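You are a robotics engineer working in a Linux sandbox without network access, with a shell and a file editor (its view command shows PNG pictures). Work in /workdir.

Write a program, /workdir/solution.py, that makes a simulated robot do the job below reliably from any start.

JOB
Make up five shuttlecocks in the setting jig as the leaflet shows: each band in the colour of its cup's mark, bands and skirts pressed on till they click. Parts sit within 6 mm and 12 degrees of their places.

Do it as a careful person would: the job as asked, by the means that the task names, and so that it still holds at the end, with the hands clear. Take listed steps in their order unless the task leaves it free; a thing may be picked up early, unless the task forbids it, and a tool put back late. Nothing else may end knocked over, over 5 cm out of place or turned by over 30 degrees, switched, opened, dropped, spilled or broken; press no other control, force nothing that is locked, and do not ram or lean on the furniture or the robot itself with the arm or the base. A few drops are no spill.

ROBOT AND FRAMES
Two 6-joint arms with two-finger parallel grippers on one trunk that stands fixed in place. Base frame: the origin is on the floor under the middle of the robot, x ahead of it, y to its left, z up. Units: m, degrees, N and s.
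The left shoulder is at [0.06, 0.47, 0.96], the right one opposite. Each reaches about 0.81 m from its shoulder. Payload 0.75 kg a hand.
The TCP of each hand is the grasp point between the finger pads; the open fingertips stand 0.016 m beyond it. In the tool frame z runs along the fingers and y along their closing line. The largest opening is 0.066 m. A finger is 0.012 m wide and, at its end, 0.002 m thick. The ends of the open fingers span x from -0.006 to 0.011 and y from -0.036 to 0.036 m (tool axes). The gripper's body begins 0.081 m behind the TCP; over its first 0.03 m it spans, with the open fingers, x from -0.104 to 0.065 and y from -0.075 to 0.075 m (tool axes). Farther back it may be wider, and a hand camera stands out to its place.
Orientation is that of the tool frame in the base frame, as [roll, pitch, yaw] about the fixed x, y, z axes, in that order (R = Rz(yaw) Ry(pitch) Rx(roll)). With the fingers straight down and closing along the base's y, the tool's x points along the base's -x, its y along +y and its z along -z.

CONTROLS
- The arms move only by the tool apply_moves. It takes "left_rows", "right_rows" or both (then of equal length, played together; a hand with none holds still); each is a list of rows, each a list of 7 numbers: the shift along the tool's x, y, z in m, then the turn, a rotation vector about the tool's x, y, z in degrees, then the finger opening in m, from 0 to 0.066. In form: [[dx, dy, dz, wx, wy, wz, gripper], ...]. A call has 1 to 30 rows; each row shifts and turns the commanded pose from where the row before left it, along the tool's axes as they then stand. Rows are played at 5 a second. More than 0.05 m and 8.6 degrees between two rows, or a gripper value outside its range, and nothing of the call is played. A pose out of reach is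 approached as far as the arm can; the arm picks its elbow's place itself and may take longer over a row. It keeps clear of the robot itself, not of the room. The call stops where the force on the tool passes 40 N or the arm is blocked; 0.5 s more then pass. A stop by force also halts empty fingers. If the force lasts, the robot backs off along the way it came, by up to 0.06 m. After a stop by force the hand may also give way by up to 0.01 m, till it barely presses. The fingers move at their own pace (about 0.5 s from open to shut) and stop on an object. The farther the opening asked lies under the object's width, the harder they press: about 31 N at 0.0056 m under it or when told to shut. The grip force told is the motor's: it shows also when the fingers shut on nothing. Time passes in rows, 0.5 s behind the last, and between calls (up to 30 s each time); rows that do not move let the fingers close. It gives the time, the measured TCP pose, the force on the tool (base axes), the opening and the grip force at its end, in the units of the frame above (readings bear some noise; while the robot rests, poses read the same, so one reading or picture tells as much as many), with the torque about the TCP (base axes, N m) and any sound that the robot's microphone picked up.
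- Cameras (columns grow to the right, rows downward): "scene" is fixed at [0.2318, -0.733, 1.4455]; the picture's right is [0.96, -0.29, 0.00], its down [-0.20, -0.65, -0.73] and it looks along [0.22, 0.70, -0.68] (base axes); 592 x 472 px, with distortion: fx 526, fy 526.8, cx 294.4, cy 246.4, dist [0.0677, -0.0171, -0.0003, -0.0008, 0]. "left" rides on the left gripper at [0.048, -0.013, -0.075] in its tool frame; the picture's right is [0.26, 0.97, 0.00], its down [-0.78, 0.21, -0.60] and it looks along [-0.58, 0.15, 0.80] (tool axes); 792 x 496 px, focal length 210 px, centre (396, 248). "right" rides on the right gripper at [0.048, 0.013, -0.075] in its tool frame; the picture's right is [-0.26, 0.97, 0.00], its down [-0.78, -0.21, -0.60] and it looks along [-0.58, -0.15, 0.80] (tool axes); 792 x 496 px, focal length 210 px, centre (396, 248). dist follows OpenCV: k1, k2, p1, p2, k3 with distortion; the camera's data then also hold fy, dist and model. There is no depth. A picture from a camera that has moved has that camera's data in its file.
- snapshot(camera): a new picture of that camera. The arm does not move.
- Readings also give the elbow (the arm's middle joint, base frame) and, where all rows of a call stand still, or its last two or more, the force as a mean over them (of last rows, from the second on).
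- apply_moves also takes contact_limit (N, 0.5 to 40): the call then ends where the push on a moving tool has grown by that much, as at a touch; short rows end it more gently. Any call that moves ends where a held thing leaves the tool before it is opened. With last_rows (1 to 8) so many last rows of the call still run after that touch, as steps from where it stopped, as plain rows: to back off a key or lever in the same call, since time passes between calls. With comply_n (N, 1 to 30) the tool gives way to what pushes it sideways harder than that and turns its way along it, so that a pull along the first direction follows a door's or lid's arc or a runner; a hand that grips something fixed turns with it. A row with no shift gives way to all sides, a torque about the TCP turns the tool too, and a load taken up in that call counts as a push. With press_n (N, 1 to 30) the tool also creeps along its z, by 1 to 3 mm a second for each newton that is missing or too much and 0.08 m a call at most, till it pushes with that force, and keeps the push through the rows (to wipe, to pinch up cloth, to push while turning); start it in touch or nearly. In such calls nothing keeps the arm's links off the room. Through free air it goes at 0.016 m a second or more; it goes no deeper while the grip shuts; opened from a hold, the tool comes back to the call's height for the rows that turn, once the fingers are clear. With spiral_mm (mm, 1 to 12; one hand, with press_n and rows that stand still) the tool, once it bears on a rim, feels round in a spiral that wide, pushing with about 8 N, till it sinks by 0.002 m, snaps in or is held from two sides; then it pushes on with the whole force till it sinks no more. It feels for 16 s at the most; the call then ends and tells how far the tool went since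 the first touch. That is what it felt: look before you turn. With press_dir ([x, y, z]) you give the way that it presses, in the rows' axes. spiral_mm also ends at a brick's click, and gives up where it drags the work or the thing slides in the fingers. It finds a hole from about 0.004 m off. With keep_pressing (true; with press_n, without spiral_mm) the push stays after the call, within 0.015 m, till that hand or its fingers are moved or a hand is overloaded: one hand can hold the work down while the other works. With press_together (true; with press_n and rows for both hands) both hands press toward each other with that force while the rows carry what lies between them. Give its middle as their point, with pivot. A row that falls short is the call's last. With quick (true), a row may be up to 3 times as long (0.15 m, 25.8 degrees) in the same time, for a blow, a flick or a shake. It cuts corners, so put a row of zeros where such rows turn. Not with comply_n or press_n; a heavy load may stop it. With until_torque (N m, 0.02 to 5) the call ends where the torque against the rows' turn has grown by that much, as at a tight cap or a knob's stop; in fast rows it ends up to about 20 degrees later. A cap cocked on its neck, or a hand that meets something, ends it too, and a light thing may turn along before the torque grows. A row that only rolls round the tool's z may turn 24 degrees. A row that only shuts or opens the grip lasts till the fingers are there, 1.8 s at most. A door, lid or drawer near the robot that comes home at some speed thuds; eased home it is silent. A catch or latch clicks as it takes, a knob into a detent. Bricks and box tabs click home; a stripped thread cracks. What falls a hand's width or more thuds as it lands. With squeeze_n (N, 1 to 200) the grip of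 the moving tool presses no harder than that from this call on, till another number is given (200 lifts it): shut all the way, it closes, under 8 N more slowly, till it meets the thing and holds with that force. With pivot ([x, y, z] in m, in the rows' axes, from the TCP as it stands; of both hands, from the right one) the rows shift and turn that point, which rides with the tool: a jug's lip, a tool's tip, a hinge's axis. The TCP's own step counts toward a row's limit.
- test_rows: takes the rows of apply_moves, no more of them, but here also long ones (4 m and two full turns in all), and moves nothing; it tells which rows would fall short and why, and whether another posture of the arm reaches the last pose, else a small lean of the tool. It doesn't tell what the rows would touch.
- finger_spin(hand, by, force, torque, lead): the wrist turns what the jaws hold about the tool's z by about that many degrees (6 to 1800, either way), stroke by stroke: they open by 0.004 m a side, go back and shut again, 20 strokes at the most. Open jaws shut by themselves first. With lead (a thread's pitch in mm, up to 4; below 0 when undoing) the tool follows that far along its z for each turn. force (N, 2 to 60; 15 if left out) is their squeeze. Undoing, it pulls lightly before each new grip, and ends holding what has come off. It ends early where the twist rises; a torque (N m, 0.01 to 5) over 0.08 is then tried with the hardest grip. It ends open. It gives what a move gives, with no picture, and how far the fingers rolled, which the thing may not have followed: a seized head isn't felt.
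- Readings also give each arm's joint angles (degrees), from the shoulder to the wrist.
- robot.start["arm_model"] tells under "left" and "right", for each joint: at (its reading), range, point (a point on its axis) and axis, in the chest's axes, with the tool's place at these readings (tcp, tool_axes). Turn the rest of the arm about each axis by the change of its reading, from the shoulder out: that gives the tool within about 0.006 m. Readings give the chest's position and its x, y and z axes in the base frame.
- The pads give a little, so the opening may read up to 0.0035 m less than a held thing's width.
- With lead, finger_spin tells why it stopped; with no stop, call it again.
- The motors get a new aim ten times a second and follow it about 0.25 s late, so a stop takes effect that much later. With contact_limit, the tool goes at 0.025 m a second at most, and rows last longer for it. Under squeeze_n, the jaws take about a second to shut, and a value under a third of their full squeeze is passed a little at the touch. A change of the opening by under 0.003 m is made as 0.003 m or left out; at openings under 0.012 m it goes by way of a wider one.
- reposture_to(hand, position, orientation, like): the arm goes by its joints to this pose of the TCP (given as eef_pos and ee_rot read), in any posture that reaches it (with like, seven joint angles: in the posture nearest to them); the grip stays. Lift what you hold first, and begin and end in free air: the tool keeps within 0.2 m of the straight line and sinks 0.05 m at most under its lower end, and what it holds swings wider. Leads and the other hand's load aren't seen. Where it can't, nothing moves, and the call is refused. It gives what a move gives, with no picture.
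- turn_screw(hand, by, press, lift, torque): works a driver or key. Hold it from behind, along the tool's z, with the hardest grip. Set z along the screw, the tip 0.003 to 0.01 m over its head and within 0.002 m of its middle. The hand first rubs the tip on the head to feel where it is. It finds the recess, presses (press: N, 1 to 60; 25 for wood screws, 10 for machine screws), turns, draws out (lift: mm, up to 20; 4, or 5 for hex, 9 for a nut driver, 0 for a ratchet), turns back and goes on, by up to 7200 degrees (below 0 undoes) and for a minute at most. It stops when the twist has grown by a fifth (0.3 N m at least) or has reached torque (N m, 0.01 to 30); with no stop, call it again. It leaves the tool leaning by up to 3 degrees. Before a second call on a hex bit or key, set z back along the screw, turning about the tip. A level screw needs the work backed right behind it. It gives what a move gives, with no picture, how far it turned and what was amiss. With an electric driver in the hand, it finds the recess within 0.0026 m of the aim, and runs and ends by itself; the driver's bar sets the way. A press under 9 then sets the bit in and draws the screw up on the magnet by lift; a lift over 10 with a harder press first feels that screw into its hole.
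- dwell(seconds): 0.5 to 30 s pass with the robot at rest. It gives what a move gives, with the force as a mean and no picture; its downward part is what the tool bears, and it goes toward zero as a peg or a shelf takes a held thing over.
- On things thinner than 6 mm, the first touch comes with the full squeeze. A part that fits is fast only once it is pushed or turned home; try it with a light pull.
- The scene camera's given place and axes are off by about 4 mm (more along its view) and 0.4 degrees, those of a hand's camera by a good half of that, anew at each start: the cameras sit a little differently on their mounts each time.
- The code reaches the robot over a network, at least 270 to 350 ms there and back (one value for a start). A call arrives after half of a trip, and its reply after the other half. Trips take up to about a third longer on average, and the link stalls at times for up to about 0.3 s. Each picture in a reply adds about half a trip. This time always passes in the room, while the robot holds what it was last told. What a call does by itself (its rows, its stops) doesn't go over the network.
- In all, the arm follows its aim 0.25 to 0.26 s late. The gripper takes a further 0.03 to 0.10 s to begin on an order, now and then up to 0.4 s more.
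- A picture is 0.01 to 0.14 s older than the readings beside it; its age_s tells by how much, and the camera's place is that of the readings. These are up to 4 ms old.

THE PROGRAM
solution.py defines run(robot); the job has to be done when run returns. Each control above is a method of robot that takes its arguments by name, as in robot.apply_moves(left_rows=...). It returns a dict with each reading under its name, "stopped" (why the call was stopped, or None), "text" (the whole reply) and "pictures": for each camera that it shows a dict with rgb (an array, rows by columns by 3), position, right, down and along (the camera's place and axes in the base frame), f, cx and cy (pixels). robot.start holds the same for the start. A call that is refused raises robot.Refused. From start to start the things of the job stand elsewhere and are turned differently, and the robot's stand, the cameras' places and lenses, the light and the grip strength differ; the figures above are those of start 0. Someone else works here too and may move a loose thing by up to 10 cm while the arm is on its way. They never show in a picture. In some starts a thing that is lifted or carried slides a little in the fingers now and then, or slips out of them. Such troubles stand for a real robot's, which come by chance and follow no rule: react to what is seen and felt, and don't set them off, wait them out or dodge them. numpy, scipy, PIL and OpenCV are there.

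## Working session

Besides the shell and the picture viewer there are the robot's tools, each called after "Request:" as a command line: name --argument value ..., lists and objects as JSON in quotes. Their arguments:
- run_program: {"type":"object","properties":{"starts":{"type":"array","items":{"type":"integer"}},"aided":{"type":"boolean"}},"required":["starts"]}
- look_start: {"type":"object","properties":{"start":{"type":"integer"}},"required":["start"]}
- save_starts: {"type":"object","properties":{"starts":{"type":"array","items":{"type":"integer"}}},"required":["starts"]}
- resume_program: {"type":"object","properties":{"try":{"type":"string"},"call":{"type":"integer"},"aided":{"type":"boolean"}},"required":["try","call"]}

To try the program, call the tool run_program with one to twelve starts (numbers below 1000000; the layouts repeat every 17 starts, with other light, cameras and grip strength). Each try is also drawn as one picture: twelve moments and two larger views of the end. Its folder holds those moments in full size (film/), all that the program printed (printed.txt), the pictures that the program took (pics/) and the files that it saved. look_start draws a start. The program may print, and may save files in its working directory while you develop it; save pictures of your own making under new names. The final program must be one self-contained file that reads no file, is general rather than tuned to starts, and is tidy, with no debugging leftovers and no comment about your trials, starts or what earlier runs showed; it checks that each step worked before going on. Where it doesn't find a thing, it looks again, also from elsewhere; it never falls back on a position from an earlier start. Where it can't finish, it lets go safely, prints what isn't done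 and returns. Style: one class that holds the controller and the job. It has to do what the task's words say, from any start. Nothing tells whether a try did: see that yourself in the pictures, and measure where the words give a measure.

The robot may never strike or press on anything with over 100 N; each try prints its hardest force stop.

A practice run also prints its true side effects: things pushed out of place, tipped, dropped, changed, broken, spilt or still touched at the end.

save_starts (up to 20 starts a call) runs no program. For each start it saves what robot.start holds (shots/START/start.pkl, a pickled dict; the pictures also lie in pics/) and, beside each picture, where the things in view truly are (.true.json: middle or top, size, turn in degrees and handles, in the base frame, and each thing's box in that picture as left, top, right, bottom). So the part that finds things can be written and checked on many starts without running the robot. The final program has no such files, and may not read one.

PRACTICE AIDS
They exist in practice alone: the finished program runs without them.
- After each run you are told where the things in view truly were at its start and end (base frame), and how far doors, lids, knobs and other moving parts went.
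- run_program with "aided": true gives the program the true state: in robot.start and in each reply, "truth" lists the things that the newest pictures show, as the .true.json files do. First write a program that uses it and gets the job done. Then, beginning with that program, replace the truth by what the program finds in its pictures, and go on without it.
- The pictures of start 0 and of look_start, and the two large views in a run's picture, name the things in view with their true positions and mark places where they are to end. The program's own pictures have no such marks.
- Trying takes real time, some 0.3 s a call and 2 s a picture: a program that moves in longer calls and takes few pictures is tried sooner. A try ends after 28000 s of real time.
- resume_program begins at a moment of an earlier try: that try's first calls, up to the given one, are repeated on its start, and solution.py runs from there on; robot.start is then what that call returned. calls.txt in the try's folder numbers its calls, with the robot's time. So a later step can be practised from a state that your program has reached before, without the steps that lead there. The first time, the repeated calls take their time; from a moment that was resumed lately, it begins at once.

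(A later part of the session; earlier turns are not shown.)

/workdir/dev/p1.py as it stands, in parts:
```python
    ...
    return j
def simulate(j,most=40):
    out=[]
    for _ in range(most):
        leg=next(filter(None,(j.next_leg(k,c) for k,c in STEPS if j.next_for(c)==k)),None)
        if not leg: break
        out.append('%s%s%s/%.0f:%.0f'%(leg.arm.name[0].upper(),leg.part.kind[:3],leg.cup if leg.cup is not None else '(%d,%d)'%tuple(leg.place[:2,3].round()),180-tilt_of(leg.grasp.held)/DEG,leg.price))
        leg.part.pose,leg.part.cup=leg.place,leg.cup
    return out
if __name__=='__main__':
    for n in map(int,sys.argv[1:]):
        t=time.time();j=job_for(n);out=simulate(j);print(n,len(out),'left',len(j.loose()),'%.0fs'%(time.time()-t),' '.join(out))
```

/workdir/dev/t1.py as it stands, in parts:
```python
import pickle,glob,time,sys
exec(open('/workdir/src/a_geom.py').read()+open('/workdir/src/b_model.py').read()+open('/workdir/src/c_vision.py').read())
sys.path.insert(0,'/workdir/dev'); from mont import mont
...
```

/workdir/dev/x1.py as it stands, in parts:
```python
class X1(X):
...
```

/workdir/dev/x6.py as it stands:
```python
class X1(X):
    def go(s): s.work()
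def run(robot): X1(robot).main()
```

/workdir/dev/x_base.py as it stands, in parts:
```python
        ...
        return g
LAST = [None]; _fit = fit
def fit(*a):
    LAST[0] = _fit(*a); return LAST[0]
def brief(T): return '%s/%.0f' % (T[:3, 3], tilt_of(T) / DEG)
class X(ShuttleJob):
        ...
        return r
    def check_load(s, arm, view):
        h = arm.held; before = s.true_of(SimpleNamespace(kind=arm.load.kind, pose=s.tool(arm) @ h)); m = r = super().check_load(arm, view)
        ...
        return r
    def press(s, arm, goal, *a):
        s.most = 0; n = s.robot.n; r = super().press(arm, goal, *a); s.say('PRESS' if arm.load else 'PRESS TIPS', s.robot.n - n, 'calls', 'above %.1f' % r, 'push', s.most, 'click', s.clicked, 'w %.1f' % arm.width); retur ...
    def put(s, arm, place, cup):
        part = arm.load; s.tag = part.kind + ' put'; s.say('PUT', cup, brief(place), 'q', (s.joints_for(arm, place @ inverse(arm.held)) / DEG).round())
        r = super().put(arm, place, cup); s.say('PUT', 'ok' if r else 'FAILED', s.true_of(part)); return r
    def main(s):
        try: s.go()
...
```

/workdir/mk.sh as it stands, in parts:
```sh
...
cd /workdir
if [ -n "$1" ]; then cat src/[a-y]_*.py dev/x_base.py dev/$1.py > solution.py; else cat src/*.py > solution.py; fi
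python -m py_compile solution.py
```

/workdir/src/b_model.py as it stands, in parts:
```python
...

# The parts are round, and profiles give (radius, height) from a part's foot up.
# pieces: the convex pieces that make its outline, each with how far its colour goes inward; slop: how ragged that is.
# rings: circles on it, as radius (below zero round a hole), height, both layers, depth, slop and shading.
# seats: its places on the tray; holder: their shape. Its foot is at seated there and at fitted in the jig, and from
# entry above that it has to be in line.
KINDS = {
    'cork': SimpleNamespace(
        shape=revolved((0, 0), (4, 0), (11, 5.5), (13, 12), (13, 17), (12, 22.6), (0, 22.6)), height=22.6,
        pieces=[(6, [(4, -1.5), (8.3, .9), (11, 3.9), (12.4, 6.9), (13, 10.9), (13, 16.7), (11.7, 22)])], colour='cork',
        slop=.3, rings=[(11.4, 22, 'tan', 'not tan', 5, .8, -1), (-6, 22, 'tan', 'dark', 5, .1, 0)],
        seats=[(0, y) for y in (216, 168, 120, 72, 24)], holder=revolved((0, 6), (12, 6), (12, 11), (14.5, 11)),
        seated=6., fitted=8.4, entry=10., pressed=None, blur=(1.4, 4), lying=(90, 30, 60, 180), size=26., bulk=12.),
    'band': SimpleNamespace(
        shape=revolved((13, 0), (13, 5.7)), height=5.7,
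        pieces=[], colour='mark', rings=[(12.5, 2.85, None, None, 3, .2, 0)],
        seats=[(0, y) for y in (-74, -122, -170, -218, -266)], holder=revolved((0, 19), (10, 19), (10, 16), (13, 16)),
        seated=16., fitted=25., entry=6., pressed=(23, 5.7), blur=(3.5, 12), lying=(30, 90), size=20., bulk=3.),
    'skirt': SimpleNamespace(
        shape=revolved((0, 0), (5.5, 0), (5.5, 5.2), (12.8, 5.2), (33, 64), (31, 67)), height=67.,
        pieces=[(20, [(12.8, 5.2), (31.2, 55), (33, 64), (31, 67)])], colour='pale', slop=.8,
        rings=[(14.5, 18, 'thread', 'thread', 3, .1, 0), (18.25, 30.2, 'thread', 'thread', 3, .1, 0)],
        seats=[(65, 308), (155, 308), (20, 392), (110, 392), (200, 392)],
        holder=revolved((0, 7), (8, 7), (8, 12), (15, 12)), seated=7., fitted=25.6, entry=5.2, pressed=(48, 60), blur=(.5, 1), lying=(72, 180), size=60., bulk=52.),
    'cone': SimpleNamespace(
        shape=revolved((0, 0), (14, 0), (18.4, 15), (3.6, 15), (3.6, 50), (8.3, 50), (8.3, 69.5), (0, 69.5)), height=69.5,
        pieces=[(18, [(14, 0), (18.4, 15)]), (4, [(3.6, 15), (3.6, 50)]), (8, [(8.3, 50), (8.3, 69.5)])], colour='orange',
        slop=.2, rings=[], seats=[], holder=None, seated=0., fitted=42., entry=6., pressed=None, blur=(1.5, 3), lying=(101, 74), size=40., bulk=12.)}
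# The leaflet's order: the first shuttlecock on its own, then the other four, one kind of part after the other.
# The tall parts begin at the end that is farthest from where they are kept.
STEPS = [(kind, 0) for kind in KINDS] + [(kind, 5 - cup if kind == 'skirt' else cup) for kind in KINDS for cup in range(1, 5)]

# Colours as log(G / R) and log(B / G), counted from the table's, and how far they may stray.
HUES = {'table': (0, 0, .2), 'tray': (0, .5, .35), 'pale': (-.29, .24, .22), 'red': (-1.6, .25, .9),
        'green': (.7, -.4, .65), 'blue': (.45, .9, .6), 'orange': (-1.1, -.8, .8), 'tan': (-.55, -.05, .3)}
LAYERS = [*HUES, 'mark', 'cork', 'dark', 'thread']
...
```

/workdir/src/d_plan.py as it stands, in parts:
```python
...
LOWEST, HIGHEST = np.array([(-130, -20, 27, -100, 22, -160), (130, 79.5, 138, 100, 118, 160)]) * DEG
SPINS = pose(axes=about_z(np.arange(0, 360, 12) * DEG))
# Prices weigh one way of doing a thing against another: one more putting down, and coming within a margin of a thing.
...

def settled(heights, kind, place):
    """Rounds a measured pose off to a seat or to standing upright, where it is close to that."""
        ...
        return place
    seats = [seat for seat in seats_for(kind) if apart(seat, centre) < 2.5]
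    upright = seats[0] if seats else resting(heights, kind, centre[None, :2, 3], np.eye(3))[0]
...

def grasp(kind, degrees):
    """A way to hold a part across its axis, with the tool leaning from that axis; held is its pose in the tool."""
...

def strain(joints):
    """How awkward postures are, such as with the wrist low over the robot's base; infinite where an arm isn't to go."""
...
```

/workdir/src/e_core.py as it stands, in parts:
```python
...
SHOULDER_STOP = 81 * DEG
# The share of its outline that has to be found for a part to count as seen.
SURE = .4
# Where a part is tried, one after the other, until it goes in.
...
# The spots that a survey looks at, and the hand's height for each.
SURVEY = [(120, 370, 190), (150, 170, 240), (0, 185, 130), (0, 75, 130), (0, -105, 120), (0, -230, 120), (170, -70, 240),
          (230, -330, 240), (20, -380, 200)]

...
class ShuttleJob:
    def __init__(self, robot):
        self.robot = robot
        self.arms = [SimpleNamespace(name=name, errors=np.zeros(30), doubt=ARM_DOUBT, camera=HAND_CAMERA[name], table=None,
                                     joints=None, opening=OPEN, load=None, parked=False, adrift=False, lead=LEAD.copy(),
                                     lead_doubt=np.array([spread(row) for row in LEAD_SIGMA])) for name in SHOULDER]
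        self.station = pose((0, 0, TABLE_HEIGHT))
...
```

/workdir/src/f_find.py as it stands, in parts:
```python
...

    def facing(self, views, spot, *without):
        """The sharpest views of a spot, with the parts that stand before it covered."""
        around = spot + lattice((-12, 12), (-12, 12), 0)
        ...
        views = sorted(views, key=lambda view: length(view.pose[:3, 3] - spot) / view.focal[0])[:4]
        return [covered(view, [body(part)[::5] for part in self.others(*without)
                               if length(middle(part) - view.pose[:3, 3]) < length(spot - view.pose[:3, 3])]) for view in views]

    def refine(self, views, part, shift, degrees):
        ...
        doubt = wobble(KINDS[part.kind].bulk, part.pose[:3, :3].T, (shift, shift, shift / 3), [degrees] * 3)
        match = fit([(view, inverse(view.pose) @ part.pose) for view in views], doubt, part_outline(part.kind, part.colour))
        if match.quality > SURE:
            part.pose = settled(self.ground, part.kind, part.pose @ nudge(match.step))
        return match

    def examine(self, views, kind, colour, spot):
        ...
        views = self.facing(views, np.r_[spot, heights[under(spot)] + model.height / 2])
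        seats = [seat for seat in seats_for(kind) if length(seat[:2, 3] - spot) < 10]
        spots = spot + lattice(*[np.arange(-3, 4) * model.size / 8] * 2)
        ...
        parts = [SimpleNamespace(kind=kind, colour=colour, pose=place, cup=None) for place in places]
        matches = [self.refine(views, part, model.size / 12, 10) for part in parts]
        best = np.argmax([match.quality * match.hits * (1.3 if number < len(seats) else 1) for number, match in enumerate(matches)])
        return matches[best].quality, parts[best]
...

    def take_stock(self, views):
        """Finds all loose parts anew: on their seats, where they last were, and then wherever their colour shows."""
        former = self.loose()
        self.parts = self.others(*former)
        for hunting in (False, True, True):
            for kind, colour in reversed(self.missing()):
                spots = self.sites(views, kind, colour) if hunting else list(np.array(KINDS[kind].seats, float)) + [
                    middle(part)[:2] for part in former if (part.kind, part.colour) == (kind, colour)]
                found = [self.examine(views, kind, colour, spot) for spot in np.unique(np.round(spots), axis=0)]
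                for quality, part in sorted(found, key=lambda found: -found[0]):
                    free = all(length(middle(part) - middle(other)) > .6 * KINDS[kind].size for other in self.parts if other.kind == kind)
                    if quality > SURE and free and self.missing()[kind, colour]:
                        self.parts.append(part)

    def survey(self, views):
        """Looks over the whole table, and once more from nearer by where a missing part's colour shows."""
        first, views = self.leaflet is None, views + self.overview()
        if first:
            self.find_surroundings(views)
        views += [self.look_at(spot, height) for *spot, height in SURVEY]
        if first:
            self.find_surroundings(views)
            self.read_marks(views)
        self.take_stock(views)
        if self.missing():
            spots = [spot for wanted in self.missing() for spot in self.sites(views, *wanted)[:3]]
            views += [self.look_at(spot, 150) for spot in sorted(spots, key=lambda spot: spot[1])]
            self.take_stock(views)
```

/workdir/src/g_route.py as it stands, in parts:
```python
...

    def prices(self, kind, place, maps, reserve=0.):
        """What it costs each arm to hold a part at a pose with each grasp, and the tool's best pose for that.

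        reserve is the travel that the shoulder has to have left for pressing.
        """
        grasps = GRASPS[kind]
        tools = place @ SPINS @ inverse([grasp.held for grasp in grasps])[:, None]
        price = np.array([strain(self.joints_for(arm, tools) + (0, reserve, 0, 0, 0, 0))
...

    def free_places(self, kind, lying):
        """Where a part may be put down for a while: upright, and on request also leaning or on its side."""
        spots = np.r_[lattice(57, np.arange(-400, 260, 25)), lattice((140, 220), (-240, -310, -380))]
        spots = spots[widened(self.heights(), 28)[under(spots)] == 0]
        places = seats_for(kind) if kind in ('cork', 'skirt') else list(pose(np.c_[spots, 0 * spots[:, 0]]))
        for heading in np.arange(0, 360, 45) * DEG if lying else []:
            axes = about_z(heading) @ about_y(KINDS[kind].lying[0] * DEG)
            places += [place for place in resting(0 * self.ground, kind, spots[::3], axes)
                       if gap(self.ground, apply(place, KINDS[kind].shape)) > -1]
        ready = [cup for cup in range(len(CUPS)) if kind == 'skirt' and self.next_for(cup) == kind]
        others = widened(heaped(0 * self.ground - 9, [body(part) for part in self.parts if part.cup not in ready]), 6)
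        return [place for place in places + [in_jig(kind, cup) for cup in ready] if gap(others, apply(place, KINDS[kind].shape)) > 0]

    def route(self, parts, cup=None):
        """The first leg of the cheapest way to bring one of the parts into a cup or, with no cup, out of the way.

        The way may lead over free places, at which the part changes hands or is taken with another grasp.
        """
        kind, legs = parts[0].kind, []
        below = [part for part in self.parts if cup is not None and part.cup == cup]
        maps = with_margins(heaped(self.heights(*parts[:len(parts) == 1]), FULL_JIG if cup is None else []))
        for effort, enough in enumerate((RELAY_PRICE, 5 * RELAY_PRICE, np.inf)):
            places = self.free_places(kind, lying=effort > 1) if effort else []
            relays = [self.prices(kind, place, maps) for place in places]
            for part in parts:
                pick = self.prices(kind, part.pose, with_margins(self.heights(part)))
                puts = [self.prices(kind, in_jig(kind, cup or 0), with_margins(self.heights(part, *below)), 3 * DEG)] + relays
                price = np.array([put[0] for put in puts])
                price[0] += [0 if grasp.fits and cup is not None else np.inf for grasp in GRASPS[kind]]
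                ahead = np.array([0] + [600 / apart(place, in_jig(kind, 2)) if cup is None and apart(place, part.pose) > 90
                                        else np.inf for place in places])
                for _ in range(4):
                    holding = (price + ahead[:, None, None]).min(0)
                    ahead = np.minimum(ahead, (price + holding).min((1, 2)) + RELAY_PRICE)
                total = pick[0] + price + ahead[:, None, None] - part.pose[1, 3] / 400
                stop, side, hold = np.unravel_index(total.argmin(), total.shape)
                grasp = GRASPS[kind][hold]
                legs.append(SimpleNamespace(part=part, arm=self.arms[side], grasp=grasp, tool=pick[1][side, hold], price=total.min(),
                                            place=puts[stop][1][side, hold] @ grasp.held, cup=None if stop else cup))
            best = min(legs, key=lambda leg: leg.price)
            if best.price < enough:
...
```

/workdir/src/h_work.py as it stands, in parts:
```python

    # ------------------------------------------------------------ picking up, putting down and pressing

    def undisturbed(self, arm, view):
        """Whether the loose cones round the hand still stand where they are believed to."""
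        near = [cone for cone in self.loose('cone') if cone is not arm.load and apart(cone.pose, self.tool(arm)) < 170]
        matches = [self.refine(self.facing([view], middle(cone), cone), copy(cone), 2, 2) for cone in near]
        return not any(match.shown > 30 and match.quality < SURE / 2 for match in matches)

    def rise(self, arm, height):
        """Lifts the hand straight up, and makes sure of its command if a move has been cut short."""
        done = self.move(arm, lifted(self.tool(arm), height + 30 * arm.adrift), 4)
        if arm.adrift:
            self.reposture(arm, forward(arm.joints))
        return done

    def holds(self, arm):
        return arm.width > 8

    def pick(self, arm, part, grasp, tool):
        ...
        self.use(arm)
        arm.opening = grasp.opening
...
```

View /workdir/pics/a.png

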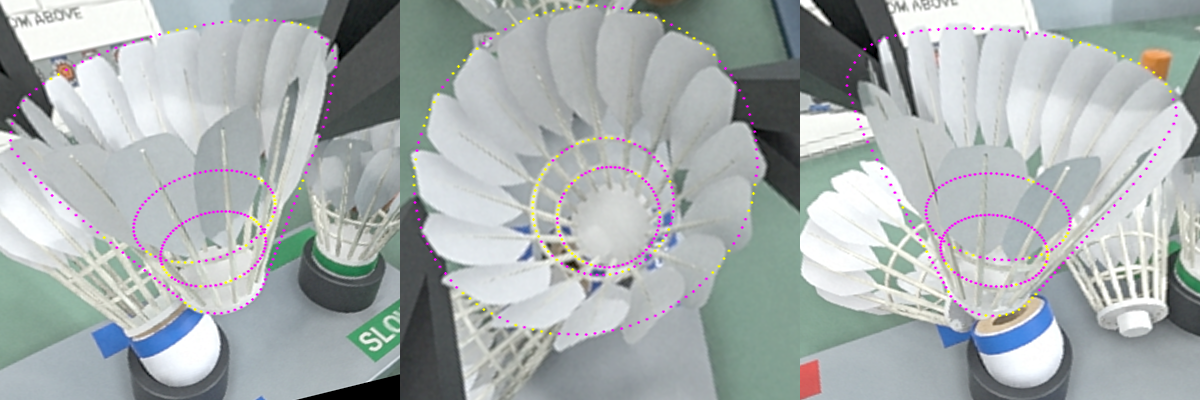

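```bash
cd /workdir && cp -r src old/src_019 && python - <<'EOF'
import re
def sub(f,a,b):
    s=open(f).read(); assert s.count(a)==1,(f,a,s.count(a)); open(f,'w').write(s.replace(a,b))
f='src/b_model.py'
s=open(f).read()
a=s.index('# The parts are round');b=s.index("# The leaflet's order")
s=s[:a]+'''# The parts are round, and profiles give (radius, height) from a part's foot up.
# size: how large it is; bulk: the height of its widest part; lying: the tilts at which it can come to rest.
# pieces: the convex pieces that make its outline, each with how far its colour goes inward; slop: how ragged that is.
# rings: circles on it, as radius (below zero round a hole), height, both layers, depth, slop and shading.
# blur: the shift and the degrees by which the hand's camera can misjudge it between the fingers.
# seats: its places on the tray; holder: their shape. Its foot is at seated there and at fitted in the jig, and from
# entry above that it has to be in line.
KINDS = {
    'cork': SimpleNamespace(
        shape=revolved((0, 0), (4, 0), (11, 5.5), (13, 12), (13, 17), (12, 22.6), (0, 22.6)),
        height=22.6, size=26., bulk=12., lying=(90, 30, 60, 180), colour='cork', slop=.3, blur=(1.4, 4),
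        pieces=[(6, [(4, -1.5), (8.3, .9), (11, 3.9), (12.4, 6.9), (13, 10.9), (13, 16.7), (11.7, 22)])],
        rings=[(11.4, 22, 'tan', 'not tan', 5, .8, -1), (-6, 22, 'tan', 'dark', 5, .1, 0)],
        seats=[(0, y) for y in (216, 168, 120, 72, 24)], holder=revolved((0, 6), (12, 6), (12, 11), (14.5, 11)),
        seated=6., fitted=8.4, entry=10.),
    'band': SimpleNamespace(
        shape=revolved((13, 0), (13, 5.7)),
        height=5.7, size=20., bulk=3., lying=(30, 90), colour='mark', blur=(3.5, 12),
        pieces=[], rings=[(12.5, 2.85, None, None, 3, .2, 0)],
        seats=[(0, y) for y in (-74, -122, -170, -218, -266)], holder=revolved((0, 19), (10, 19), (10, 16), (13, 16)),
        seated=16., fitted=25., entry=6.),
    'skirt': SimpleNamespace(
        shape=revolved((0, 0), (5.5, 0), (5.5, 5.2), (12.8, 5.2), (32, 63), (30, 67)),
        height=67., size=60., bulk=52., lying=(72, 45, 180), colour='pale', slop=.8, blur=(.5, 1),
        pieces=[(20, [(12.8, 5.2), (31.2, 55), (33, 64), (31, 67)])],
        rings=[(14.5, 18, 'thread', 'thread', 3, .1, 0), (18.25, 30.2, 'thread', 'thread', 3, .1, 0)],
        seats=[(65, 308), (155, 308), (20, 392), (110, 392), (200, 392)],
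        holder=revolved((0, 7), (8, 7), (8, 12), (15, 12)), seated=7., fitted=25.6, entry=5.2),
    'cone': SimpleNamespace(
        shape=revolved((0, 0), (14, 0), (18.4, 15), (3.6, 15), (3.6, 50), (8.3, 50), (8.3, 69.5), (0, 69.5)),
        height=69.5, size=40., bulk=12., lying=(101, 74), colour='orange', slop=.2, blur=(5, 4),
        pieces=[(18, [(14, 0), (18.4, 15)]), (4, [(3.6, 15), (3.6, 50)]), (8, [(8.3, 50), (8.3, 69.5)])], rings=[],
        seats=[], holder=None, seated=0., fitted=42., entry=11.)}
'''+s[b:]
open(f,'w').write(s)

f='src/d_plan.py'
sub(f,'''def settled(heights, kind, place):''','''def sits(part, place):
    """Whether a part is at a place, by a good margin."""
    half = KINDS[part.kind].height / 2 * UP
    return length(apply(part.pose, half) - apply(place, half)) < 4.2 and tilt_of(inverse(place) @ part.pose) < 10 * DEG


def settled(heights, seats, kind, place):''')
sub(f,"for seat in seats_for(kind) if apart(seat, centre)","for seat in seats if apart(seat, centre)")
s=open(f).read()
a=s.index('def grasp(kind');b=s.index('def strain(')
s=s[:a]+'''def contact(degrees, height, depth, width, opening, shift=0., aside=0., steepest=35):
    """A way for the fingers to meet a part across its axis, with the tool leaning from that axis by so many degrees.

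    They meet it at a height of its axis, at a depth along the tool, and come in from aside; held is its pose in the tool.
    """
    tilt, aside = degrees * DEG, aside if degrees < 0 else -aside
    held = pose((FINGERTIPS[0] + shift * np.sin(tilt), 0, depth)) @ inverse(pose(height * UP, about_y(np.pi - tilt)))
    hand = np.r_[hand_shape(opening), hand_shape(min(width + 9, OPEN))[:2 * len(FINGER)] + aside * held[:3, 0]]
    return SimpleNamespace(held=held, height=height, width=width, opening=opening, aside=aside, hand=hand,
                           price=min((degrees / 30) ** 2, 1.1 + abs(degrees) / 100), fits=abs(degrees) < steepest)


def grasp(kind, degrees):
    """Where a part is held: near its top, or at its foot if the tool comes from that end."""
    if kind == 'cork':
        return contact(degrees, 20.5, 13, 24, 38, shift=3) if abs(degrees) < 35 else contact(degrees, 14, 10, 25, 44)
    if kind == 'band':
        return contact(degrees, 3.4 + 2.2 * abs(np.sin(degrees * DEG)), 13, 26.5, 38, shift=4)
    if abs(degrees) > 110:
        return contact(degrees, 10, 10, 29, 50) if kind == 'skirt' else contact(degrees, 11, 10, 35, 52)
    if kind == 'skirt':
        return contact(degrees, 64, 7, 61, OPEN, aside=17 * (abs(degrees) < 50), steepest=60)
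    return contact(degrees, 62, 11, 16, 40, steepest=50)


TILTS = [0] + [side * degrees for degrees in (8, 15, 21, 27, 33, 40, 48, 56, 70, 85, 100, 120, 135, 150) for side in (1, -1)]
GRASPS = {kind: [grasp(kind, degrees) for degrees in TILTS if kind != 'band' or abs(degrees) < 90] for kind in KINDS}
# The fingertips press a band on its upper edge, and a skirt from within its rim.
PRESSES = {'band': [contact(degrees, 5.7, 16, 14, 23) for degrees in TILTS if abs(degrees) < 50],
           'skirt': [contact(degrees, 67, -4, 15, 40) for degrees in TILTS if abs(degrees) < 50]}


'''+s[b:]
open(f,'w').write(s)

f='src/e_core.py'
sub(f,'''SURVEY = [(120, 370, 190), (150, 170, 240), (0, 185, 130), (0, 75, 130), (0, -105, 120), (0, -230, 120), (170, -70, 240),
          (230, -330, 240), (20, -380, 200)]''','''SURVEY = [(20, 380, 200), (170, 370, 200), (150, 170, 240), (0, 185, 130), (0, 75, 130),
          (0, -105, 120), (0, -230, 120), (170, -70, 240), (230, -330, 240), (20, -380, 200)]''')
sub(f,'''# The share of its outline that has to be found for a part to count as seen.
SURE = .4''','''# How much of its outline has to be found for a part to count as seen: anywhere, where it was put, or where it was.
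SURE, LIKELY, FAINT = .4, .3, .2''')
sub(f,"load=None, parked=False,","load=None, view=None, parked=False,")

f='src/f_find.py'
sub(f,'''    def facing(self, views, spot, *without):
        """The sharpest views of a spot, with the parts that stand before it covered."""''','''    def facing(self, views, spot):
        """The sharpest views of a spot, with the parts that stand before it covered."""''')
sub(f,'''        return [covered(view, [body(part)[::5] for part in self.others(*without)
''','''        parts = [part for part in self.parts if length(middle(part)[:2] - spot[:2]) > 8]
        return [covered(view, [body(part)[::5] for part in parts
''')
sub(f,'''        match = fit([(view, inverse(view.pose) @ part.pose) for view in views], doubt, part_outline(part.kind, part.colour))
        if match.quality > SURE:
            part.pose = settled(self.ground, part.kind, part.pose @ nudge(match.step))
        return match
''','''        sunk = part.kind == 'cone' and any(sits(part, in_jig('cone', cup)) for cup in range(len(CUPS)))
        outline = part_outline(part.kind, part.colour, 45 if sunk else -9)
        match = fit([(view, inverse(view.pose) @ part.pose) for view in views], doubt, outline)
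        if match.quality > SURE:
            part.pose = settled(self.ground, self.seats(part.kind), part.kind, part.pose @ nudge(match.step))
        return match

    def recheck(self, views, part):
        """Corrects the pose of a part that is believed to be known."""
        return self.refine(self.facing(views, middle(part)), part, 2, 3)
''')
sub(f,"seats = [seat for seat in seats_for(kind) if length","seats = [seat for seat in self.seats(kind) if length")
sub(f,'''        matches = [self.refine(views, part, model.size / 12, 10) for part in parts]
''','''        matches = [self.refine(views, part, *((2, 3) if number < len(seats) else (model.size / 12, 10)))
                   for number, part in enumerate(parts)]
''')
s=open(f).read()
a=s.index('    def take_stock(')
s=s[:a]+'''    def take_stock(self, views):
        """Finds all loose parts anew: on seats and where they last were, where their colour shows, and on the pale jig."""
        former = self.loose()
        self.parts = self.others(*former)
        for stage in ('known', 'colour', 'colour', 'jig'):
            for kind, colour in reversed(self.missing()):
                if stage == 'known':
                    spots = [seat[:2, 3] for seat in self.seats(kind)]
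                    spots += [middle(part)[:2] for part in former if (part.kind, part.colour) == (kind, colour)]
                elif stage == 'colour':
                    spots = self.sites(views, kind, colour)
                else:
                    spots = lattice(*(np.arange(centre - half, centre + half + 1, min(.8 * KINDS[kind].size, 39))
                                      for centre, half in zip(*PLATES[0][:2])))
                found = [self.examine(views, kind, colour, spot) for spot in np.unique(np.round(spots), axis=0)]
                for quality, part in sorted(found, key=lambda found: -found[0]):
                    free = all(length(middle(part) - middle(other)) > .6 * KINDS[kind].size
                               for other in self.parts if other.kind == kind)
                    if quality > SURE and free and self.missing()[kind, colour]:
                        self.parts.append(part)

    def inspect(self, views):
        """Whether the last part of each cup is still in place; a cork or cone that isn't counts as loose again."""
        tops = [part for part in self.parts if part.cup is not None and part.kind != 'band'
                and not any(other.cup == part.cup and other.pose[2, 3] > part.pose[2, 3] for other in self.parts)]
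        for part in tops:
            seen = copy(part)
            match = self.recheck(views, seen)
            if part.kind == 'skirt' and match.shown > 200 and match.quality < FAINT / 2:
                raise RuntimeError(f'the shuttlecock of cup {part.cup + 1} has left it')
            if part.kind != 'skirt' and match.shown > 20 and (match.quality < FAINT or not sits(seen, part.pose)):
                part.pose, part.cup = seen.pose, None
        return all(part.cup is not None for part in tops)

    def survey(self, views):
        """Looks over the whole table, and once more from nearer by where a missing part's colour shows."""
        first, views = self.leaflet is None, views + self.overview()
        if first:
            self.find_surroundings(views)
        views += [self.look_at(spot, height) for *spot, height in SURVEY]
        if first:
            self.find_surroundings(views)
            self.read_marks(views)
        self.inspect(views)
        self.take_stock(views)
        if self.missing():
            spots = [spot for wanted in self.missing() for spot in self.sites(views, *wanted)[:3]] + CUPS[::2]
            views += [self.look_at(spot, 150) for spot in sorted(spots, key=lambda spot: spot[1])]
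            self.take_stock(views)
'''
open(f,'w').write(s)

f='src/g_route.py'
sub(f,'''    def prices(self, kind, place, maps, reserve=0.):''','''    def seats(self, kind):
        """The places made for a kind of part: on its tray, and in the cups that are ready for it."""
        return seats_for(kind) + [in_jig(kind, cup) for cup in range(len(CUPS)) if self.next_for(cup) == kind]

    def prices(self, grasps, place, maps, reserve=0.):''')
sub(f,'''        grasps = GRASPS[kind]
''','')
s=open(f).read()
a=s.index('    def free_places(')
s=s[:a]+'''    def free_places(self, kind, lying):
        """Where a part may be put down for a while: upright, and on request also on its side."""
        spots = np.r_[lattice(57, np.arange(-400, 260, 25)), lattice((140, 220), (-240, -310, -380))]
        spots = spots[widened(self.heights(), 28)[under(spots)] == 0]
        places = {'cork': seats_for(kind), 'skirt': self.seats(kind)}.get(kind, list(pose(np.c_[spots, 0 * spots[:, 0]])))
        for heading in np.arange(0, 360, 45) * DEG if lying and kind != 'band' else []:
            axes = about_z(heading) @ about_y(KINDS[kind].lying[0] * DEG)
            places += [place for place in resting(0 * self.ground, kind, spots[::3], axes)
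                       if gap(self.ground, apply(place, KINDS[kind].shape)) > -1]
        others = [body(part) for part in self.parts if part.cup is None or self.next_for(part.cup) != kind]
        others = widened(heaped(0 * self.ground - 9, others), 6)
        return [place for place in places if gap(others, apply(place, KINDS[kind].shape)) > 0]

    def route(self, parts, cup=None):
        """The first leg of the cheapest way to bring one of the parts into a cup or, with no cup, out of the way.

        The way may lead over free places, at which the part changes hands or is taken with another grasp.
        """
        kind, grasps, legs = parts[0].kind, GRASPS[parts[0].kind], []
        below = [part for part in self.parts if cup is not None and part.cup == cup]
        maps = with_margins(heaped(self.heights(*parts[:len(parts) == 1]), FULL_JIG if cup is None else []))
        for effort, enough in enumerate((RELAY_PRICE, 5 * RELAY_PRICE, np.inf)):
            places = self.free_places(kind, lying=effort > 1) if effort else []
            relays = [self.prices(grasps, place, maps) for place in places]
            for part in parts:
                pick = self.prices(grasps, part.pose, with_margins(self.heights(part)))
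                puts = [self.prices(grasps, in_jig(kind, cup or 0), with_margins(self.heights(part, *below)),
                                    RESERVE * (kind == 'band'))] + relays
                price = np.array([put[0] for put in puts])
                price[0] += [0 if grasp.fits and cup is not None else np.inf for grasp in grasps]
                ahead = np.array([0] + [600 / apart(place, in_jig(kind, 2)) if cup is None and apart(place, part.pose) > 80
                                        and abs(place[0, 3] - CUPS[0][0]) > 5 else np.inf for place in places])
                for _ in range(4):
                    holding = (price + ahead[:, None, None]).min(0)
                    ahead = np.minimum(ahead, (price + holding).min((1, 2)) + RELAY_PRICE)
                total = pick[0] + price + ahead[:, None, None] - part.pose[1, 3] / 400
                stop, side, hold = np.unravel_index(total.argmin(), total.shape)
                legs.append(SimpleNamespace(part=part, arm=self.arms[side], grasp=grasps[hold], price=total.min(),
                                            tool=pick[1][side, hold], cup=None if stop else cup,
                                            place=puts[stop][1][side, hold] @ grasps[hold].held))
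            best = min(legs, key=lambda leg: leg.price)
            if best.price < enough:
                return best
        return None

    def open_route(self, parts, cup):
        """The first leg of a route or, if there is none, of moving aside a loose part that bars it."""
        leg = self.route(parts, cup)
        spots = np.array([middle(part)[:2] for part in parts] + ([] if cup is None else [CUPS[cup]]))
        for other in sorted(self.loose(), key=lambda other: length(spots - middle(other)[:2]).min())[:len(parts) + 3]:
            aside = not leg and self.route([other])
            if aside:
                other.pose, before = aside.place, other.pose
                leg = self.route(parts, cup) and aside
                other.pose = before
        return leg

    def next_for(self, cup):
        """The kind of part that a cup needs next, if any."""
        return [*KINDS, None][sum(part.cup == cup for part in self.parts)]

    def next_leg(self, parts, cup):
        """What to move next to get one of the parts into a cup: first of all whatever is or will be in the way."""
        kind, full = parts[0].kind, with_margins(heaped(self.ground, FULL_JIG))
        room = apply(in_jig(kind, cup), KINDS[kind].shape)
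        strays = [part for part in self.loose() if not any(sits(part, seat) for seat in seats_for(part.kind))]
        for part in strays:
            intrudes = gap(widened(heaped(0 * self.ground, [body(part)]), 4), room) < 0
            shut_in = (kind == 'skirt' and not any(sits(part, seat) for seat in self.seats(part.kind))
                       and self.prices(GRASPS[part.kind], part.pose, full)[0].min() > 5)
            leg = (intrudes or shut_in) and self.open_route([part], cup if any(part is one for one in parts) else None)
            if leg:
                return leg
        strays = [part for part in strays if any(part is one for one in parts)]
        return strays and self.route(strays, cup) or self.open_route(parts, cup)
'''
open(f,'w').write(s)
sub('src/d_plan.py',"SPINS = pose(","# The travel that the shoulder has to have left for pressing.\nRESERVE = 3 * DEG\nSPINS = pose(")
sub(f,'''pose for that.

        reserve is the travel that the shoulder has to have left for pressing.
        """''','''pose for that."""''')

open('src/h_work.py','w').write('''
    # ------------------------------------------------------------ picking up, putting down and pressing

    def undisturbed(self, arm):
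        """Whether the loose cones round the hand still stand where they are believed to."""
        near = [cone for cone in self.loose('cone') if cone is not arm.load and apart(cone.pose, self.tool(arm)) < 170]
        matches = [self.recheck([arm.view], copy(cone)) for cone in near]
        return not any(match.shown > 30 and match.quality < FAINT for match in matches)

    def rise(self, arm, height):
        """Lifts the hand straight up, and makes sure of its command if a move has been cut short."""
        done = self.move(arm, lifted(self.tool(arm), height + 30 * arm.adrift), 4)
        if arm.adrift:
            self.reposture(arm, forward(arm.joints))
        return done

    def holds(self, arm):
        return arm.load is not None and arm.width > 8

    def pick(self, arm, part, grasp, tool):
        """Takes a part up; on the way down it checks twice that the part is still there."""
        self.use(arm)
        arm.opening = grasp.opening
        tips = apply(tool, hand_shape(arm.opening))[:, 2].min()
        gate = max(body(part)[:, 2].max() - tips, 4) + 2
        aside = grasp.aside * (tool @ grasp.held)[:3, 0] * (tilt_of(part.pose) < 35 * DEG)
        for step, height in ((self.travel, max(88 - tips, gate + 16)), (self.move, gate + 3)):
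            if not step(arm, pose(aside + height * UP) @ tool):
                return False
            before = part.pose
            if self.recheck([self.look(arm)], part).quality < FAINT or not self.undisturbed(arm):
                return False
            tool = carried_along(tool, before, part.pose)
        arm.view = None
        if aside.any():
            ready = self.move(arm, pose(aside + 4 * UP) @ tool, 3) and self.descend(arm, pose(aside) @ tool, 2, 1)
        else:
            ready = self.descend(arm, tool, gate + 2, .7 if arm.opening == OPEN else 2)
        if not (ready and self.move(arm, lifted(tool, 1.5 if aside.any() else 2.5), 2) and self.descend(arm, tool, .2, .7)
                and self.grip(arm, 0) and -6 < arm.width - grasp.width < 3.5):
            return False
        part.pose = tool @ grasp.held
        arm.load, arm.held, arm.grasp = part, inverse(self.tool(arm)) @ part.pose, grasp
        arm.held[1, 3] -= apply(arm.held, grasp.height * UP)[1]
        return self.rise(arm, 10) and self.holds(arm)

    def check_load(self, arm):
        """Looks how the part sits in the fingers and takes that over if it has slid; tells how far it has risen."""
        view, part, before = self.look(arm), arm.load, arm.held
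        shift, degrees = KINDS[part.kind].blur
        doubt = wobble(arm.grasp.height, arm.held[:3, :3].T, (2, .3, 2), (2, 4, 1))
        near, far = (fit([(view, inverse(arm.camera) @ arm.held)], scale * doubt, part_outline(part.kind, part.colour))
                     for scale in (1, 9))
        match = far if far.hits > 1.3 * near.hits else near
        if match.quality > FAINT and (length(match.step[:3]) > shift or length(match.step[3:5]) > degrees * DEG):
            arm.held = arm.held @ nudge(match.step)
        return (self.tool(arm) @ (arm.held - before))[2, 3]

    def press(self, arm, goal, gate, most):
        """Feeds the tool down to a pose, pushing harder wherever it sticks; tells how far above that pose it ends.

        It pushes only lightly where it sticks high up, and gives up where the tool is drawn aside.
        """
        going = self.move(arm, lifted(goal, gate + 4), 3) and self.descend(arm, goal, gate, .6)
        push, above = 0, self.tool(arm)[2, 3] - goal[2, 3]
        while going and push <= (most if above < gate / 2 else 3) and above > -gate / 2 and not self.clicked:
            going = self.push_step(arm, lifted(goal, above - 1.4), push)
            if not going or apart(self.tool(arm), goal) > 3.5:
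                break
            sunk = above - (self.tool(arm)[2, 3] - goal[2, 3])
            above, push = above - sunk, push + min(push + 1, 3) if sunk < .6 else push * (sunk < 2.2 or push > 3)
        if going:
            self.push_step(arm, self.tool(arm))
        return above

    def put(self, arm, place, cup=None):
        """Sets the held part down at a pose and tells whether it stays there; a band is pressed on at once."""
        part, entry, self.clicked = arm.load, KINDS[arm.load.kind].entry, False
        slack = .35 * entry if any(apart(place, seat) < 2 for seat in self.seats(part.kind)) else 8
        if not self.travel(arm, lifted(place, entry + 14) @ inverse(arm.held)):
            return False
        for offset in NUDGES:
            self.check_load(arm)
            goal = pose((*offset, 0)) @ place @ inverse(arm.held)
            above = self.press(arm, goal, entry + 1, 27 if part.kind == 'band' and cup is not None else 3)
            if part.kind == 'skirt':
                above += self.check_load(arm)
            if self.clicked or above < slack or not self.holds(arm):
                break
            self.rise(arm, max(entry + 8 - above, 4))
        else:
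            return False
        self.release(arm)
        part.pose = place
        if self.clicked and place[2, 3] > KINDS['cork'].height:
            part.cup = int(length(CUPS - place[:2, 3]).argmin())
        return part.kind == 'band' and cup is not None or self.recheck([self.look(arm)], part).quality > LIKELY

    def release(self, arm):
        """Opens the fingers and lifts them off whatever is between them."""
        if arm.opening < 8:
            self.grip(arm, arm.width + 12)
        arm.load = None
        self.rise(arm, 20)

    def press_home(self, part, cup):
        """Presses a band or skirt that sits on its cork; tells whether it has clicked."""
        maps = with_margins(self.heights(part, *(other for other in self.parts if other.cup == cup)))
        price, tools = self.prices(PRESSES[part.kind], in_jig(part.kind, cup), maps, RESERVE)
        side, way = np.unravel_index((price + [[.5 * arm.parked] for arm in self.arms]).argmin(), price.shape)
        arm, tool, gate, self.clicked = self.arms[side], tools[side, way], 16 if part.kind == 'skirt' else 7, False
        if np.isinf(price[side, way]):
            return False
        self.use(arm)
        arm.opening = PRESSES[part.kind][way].opening
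        if self.travel(arm, lifted(tool, gate + 16)):
            self.look(arm)
            self.press(arm, tool, gate, 33)
            self.grip(arm, .6 * arm.opening)
        self.rise(arm, gate + 20)
        arm.view = None
        if not self.clicked:
            self.failures.append(tool)
        return self.clicked

    # ------------------------------------------------------------ the job

    def carry_out(self, leg):
        """Does one leg and tells whether it worked; if not, what is still held goes back or to a free place."""
        arm, part = leg.arm, leg.part
        picked = self.pick(arm, part, leg.grasp, leg.tool)
        origin = part.pose
        if picked and self.put(arm, leg.place, leg.cup):
            return True
        if arm.load is None or self.holds(arm):
            self.failures.append(leg.place @ inverse(leg.grasp.held) if picked else leg.tool)
        if self.holds(arm):
            maps = with_margins(self.heights(part))
            ways = [self.prices([leg.grasp], place, maps) for place in self.free_places(part.kind, True)]
            ways = sorted((way for way in ways if np.isfinite(way[0][arm.side, 0])), key=lambda way: way[0][arm.side, 0])
            for place in [origin] + [tools[arm.side, 0] @ leg.grasp.held for _, tools in ways[:2]]:
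                if self.holds(arm) and self.rise(arm, 10):
                    self.put(arm, place)
            if self.holds(arm):
                self.press(arm, lifted(self.tool(arm), -12), 8, 1)
        if arm.load:
            arm.view = None
        self.release(arm)
        return False

    def advance(self, kind, cup):
        """Does the next thing that a step of the leaflet calls for; tells whether that worked."""
        for arm in self.arms:
            arm.view = None
        parts = [part for part in self.loose() if (part.kind, part.colour) == self.wanted(kind, cup)]
        for part in parts:
            if sits(part, in_jig(kind, cup)):
                if kind not in PRESSES or self.press_home(part, cup):
                    part.pose, part.cup = in_jig(kind, cup), cup
                return part.cup == cup
        leg = parts and self.next_leg(parts, cup)
        return leg and self.carry_out(leg)

    def complete(self, kind, cup):
        """Works at one step of the leaflet till it is done; after a setback the table is looked over anew."""
        effort = 0
        while self.next_for(cup) == kind:
            if effort > 18:
                raise RuntimeError(f'no {kind} could be fitted in cup {cup + 1}')
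            effort += 1
            if not self.advance(kind, cup):
                effort += 2
                self.survey([arm.view for arm in self.arms if arm.view])

    def work(self):
        self.survey(self.find_bearings())
        for _ in range(3):
            for kind, cup in STEPS:
                self.complete(kind, cup)
            if self.inspect([self.look_at(cup, 170) for cup in CUPS[::-2]]):
                return
            self.survey([])
''')
sub('src/e_core.py',"SimpleNamespace(name=name, errors","SimpleNamespace(name=name, side=side, errors")
sub('src/e_core.py',"for name in SHOULDER]","for side, name in enumerate(SHOULDER)]")

f='dev/x_base.py'
s=open(f).read()
a=s.index('    def check_load(');b=s.index('    def press(s')
s=s[:a]+'''    def check_load(s, arm):
        h = arm.held; del FITS[:]; r = super().check_load(arm); m = FITS[-1] if FITS[-1].hits > 1.3 * FITS[-2].hits else FITS[-2]
        before = s.true_of(SimpleNamespace(kind=arm.load.kind, pose=s.tool(arm) @ h))
        s.say('LOAD', apply(nudge(m.step), arm.grasp.height * UP) - arm.grasp.height * UP, m.step[3:5] / DEG, 'q %.2f' % m.quality, 'w %.1f' % arm.width, before, '' if arm.held is h else 'SLID ' + s.true_of(SimpleNamespace(kind=arm.load.kind, pose=s.tool(arm) @ arm.held)))
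        return r
    def inspect(s, views):
        q = s.quiet; s.quiet = False; r = super().inspect(views); s.quiet = q
        if not r: s.say('NOTE inspection failed')
        return r
    def press_home(s, part, cup):
        s.tag = 'press'; r = super().press_home(part, cup); arm = [a for a in s.arms if not a.parked]
        if arm: s.robot.snapshot(camera=arm[0].name); s.say('HOME', arm[0].name[0].upper() + '%.0f' % (180 - tilt_of(s.tool(arm[0])) / DEG), 'ok' if r else 'FAILED', s.true_of(SimpleNamespace(kind=part.kind, pose=in_jig(part.kind, cup))))
        return r
'''+s[b:]
s=s.replace("LAST[0] = _fit(*a); return LAST[0]","LAST[0] = _fit(*a); FITS.append(LAST[0]); return LAST[0]").replace("LAST = [None];","LAST = [None]; FITS = [];").replace("def put(s, arm, place, cup):","def put(s, arm, place, cup=None):").replace("'ok' if r else 'FAILED', s.true_of(part)); return r\n    def main","'ok' if r else 'FAILED', s.true_of(SimpleNamespace(kind=part.kind, pose=place)) if part.kind != 'band' else ''); return r\n    def main")
open(f,'w').write(s)
open('dev/x6.py','w').write('''class X1(X):
    def go(s): s.work(); s.overview()
def run(robot): X1(robot).main()
''')
sub('sum.sh',"elif t.startswith(('PUT','PICK')):","elif t.startswith(('PUT','PICK','HOME')):")
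sub('sum.sh',"""cur.count(' L[')==1 and not re.search(r'FAIL|<|TIPS|STOCK|EXC',cur)""","""cur.count(' L[')==1+('skirt' in cur) and not re.search(r'FAIL|<|STOCK|EXC',cur)""")
sub('sum.sh',r"""re.sub(r' L\[.*? P(-?\d)',r' P\1',cur)""",r"""re.sub(r' L\[.*? (P-?\d|ok)',r' \1',cur)""")
f='dev/p1.py'
s=open(f).read()
a=s.index('def simulate');b=s.index("if __name__")
s=s[:a]+'''def simulate(j,most=40):
    out=[]
    for k,c in STEPS:
      for _ in range(8):
        if j.next_for(c)!=k: break
        parts=[p for p in j.loose() if (p.kind,p.colour)==j.wanted(k,c)];sit=[p for p in parts if sits(p,in_jig(k,c))]
        if sit:
            if k=='skirt': out.append('press:%.1f'%j.prices(PRESSES[k],in_jig(k,c),with_margins(j.heights(sit[0],*(o for o in j.parts if o.cup==c))),RESERVE)[0].min())
            sit[0].cup=c;continue
        leg=j.next_leg(parts,c)
        if not leg: return out+['STUCK']
        out.append('%s%s%s/%.0f:%.0f'%(leg.arm.name[0].upper(),leg.part.kind[:3],leg.cup if leg.cup is not None else '(%d,%d)'%tuple(leg.place[:2,3].round()),180-tilt_of(leg.grasp.held)/DEG,leg.price))
        leg.part.pose=leg.place
    return out
if __name__=='__main__':
    for n in sys.argv[1:]:
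        t=time.time();j=job_at(*(lambda r,c:(r,int(c)))(*n.split(':'))) if ':' in n else job_for(int(n));out=simulate(j);print(n,len(out),'left',len(j.loose()),'%.0fs'%(time.time()-t),' '.join(out))
'''
open(f,'w').write(s)
EOF
./mk.sh x6 && cd dev && export OMP_NUM_THREADS=1 && (python p1.py 019_start0:36 & python p1.py 019_start7:36; wait)
```

```text
019_start7:36 29 left 0 9s Lcor0/33:7 Lban0/21:2 Lski0/0:-1 press:0.0 Lcon0/0:0 Lcor1/15:1 Lcor2/21:1 Lcor3/33:5 Lcor(0,24)/0:5 Rcor4/21:1 Lban1/15:3 Rban(57,-75)/8:7 Lban2/21:1 Rban3/27:5 Rban4/15:2 Lski(130,-64)/33:9 Rski4/27:2 press:0.3 Lski3/33:3 press:1.6 Lski2/21:1 press:0.5 Lski1/8:-1 press:0.1 Rcon(57,-50)/15:6 Lcon1/15:1 Rcon2/48:6 Rcon3/27:3 Rcon4/15:1
019_start0:36 28 left 0 10s Lcor0/0:-1 Lban0/27:4 Lski(65,308)/0:1 Lski0/48:5 press:0.0 Lcon0/15:1 Lcor1/8:1 Lcor2/21:1 Rcor3/8:0 Rcor4/27:2 Lban1/15:3 Rban2/27:6 Rban3/8:2 Rban4/0:1 Lski(130,20)/21:6 Rski4/27:2 press:0.0 Lski3/40:5 press:0.3 Lski2/21:1 press:0.5 Lski1/8:-1 press:0.1 Rcon(57,0)/8:5 Lcon1/8:1 Rcon2/27:3 Rcon3/15:1 Rcon4/0:1
```

```bash
cd /workdir && python - <<'EOF'
f='src/g_route.py';s=open(f).read()
s=s.replace('''        strays = [part for part in strays if any(part is one for one in parts)]
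        return strays and self.route(strays, cup) or self.open_route(parts, cup)
''','''        return self.open_route(parts, cup)
''');open(f,'w').write(s)
EOF
cat > dev/ed.py <<'EOF'
def sub(f,a,b):
    s=open(f).read(); assert s.count(a)==1,(f,a,s.count(a)); open(f,'w').write(s.replace(a,b))
EOF
./mk.sh x6 && python -m pyflakes solution.py 2>&1 | head
```

```text
python3.13: No module named pyflakes
```

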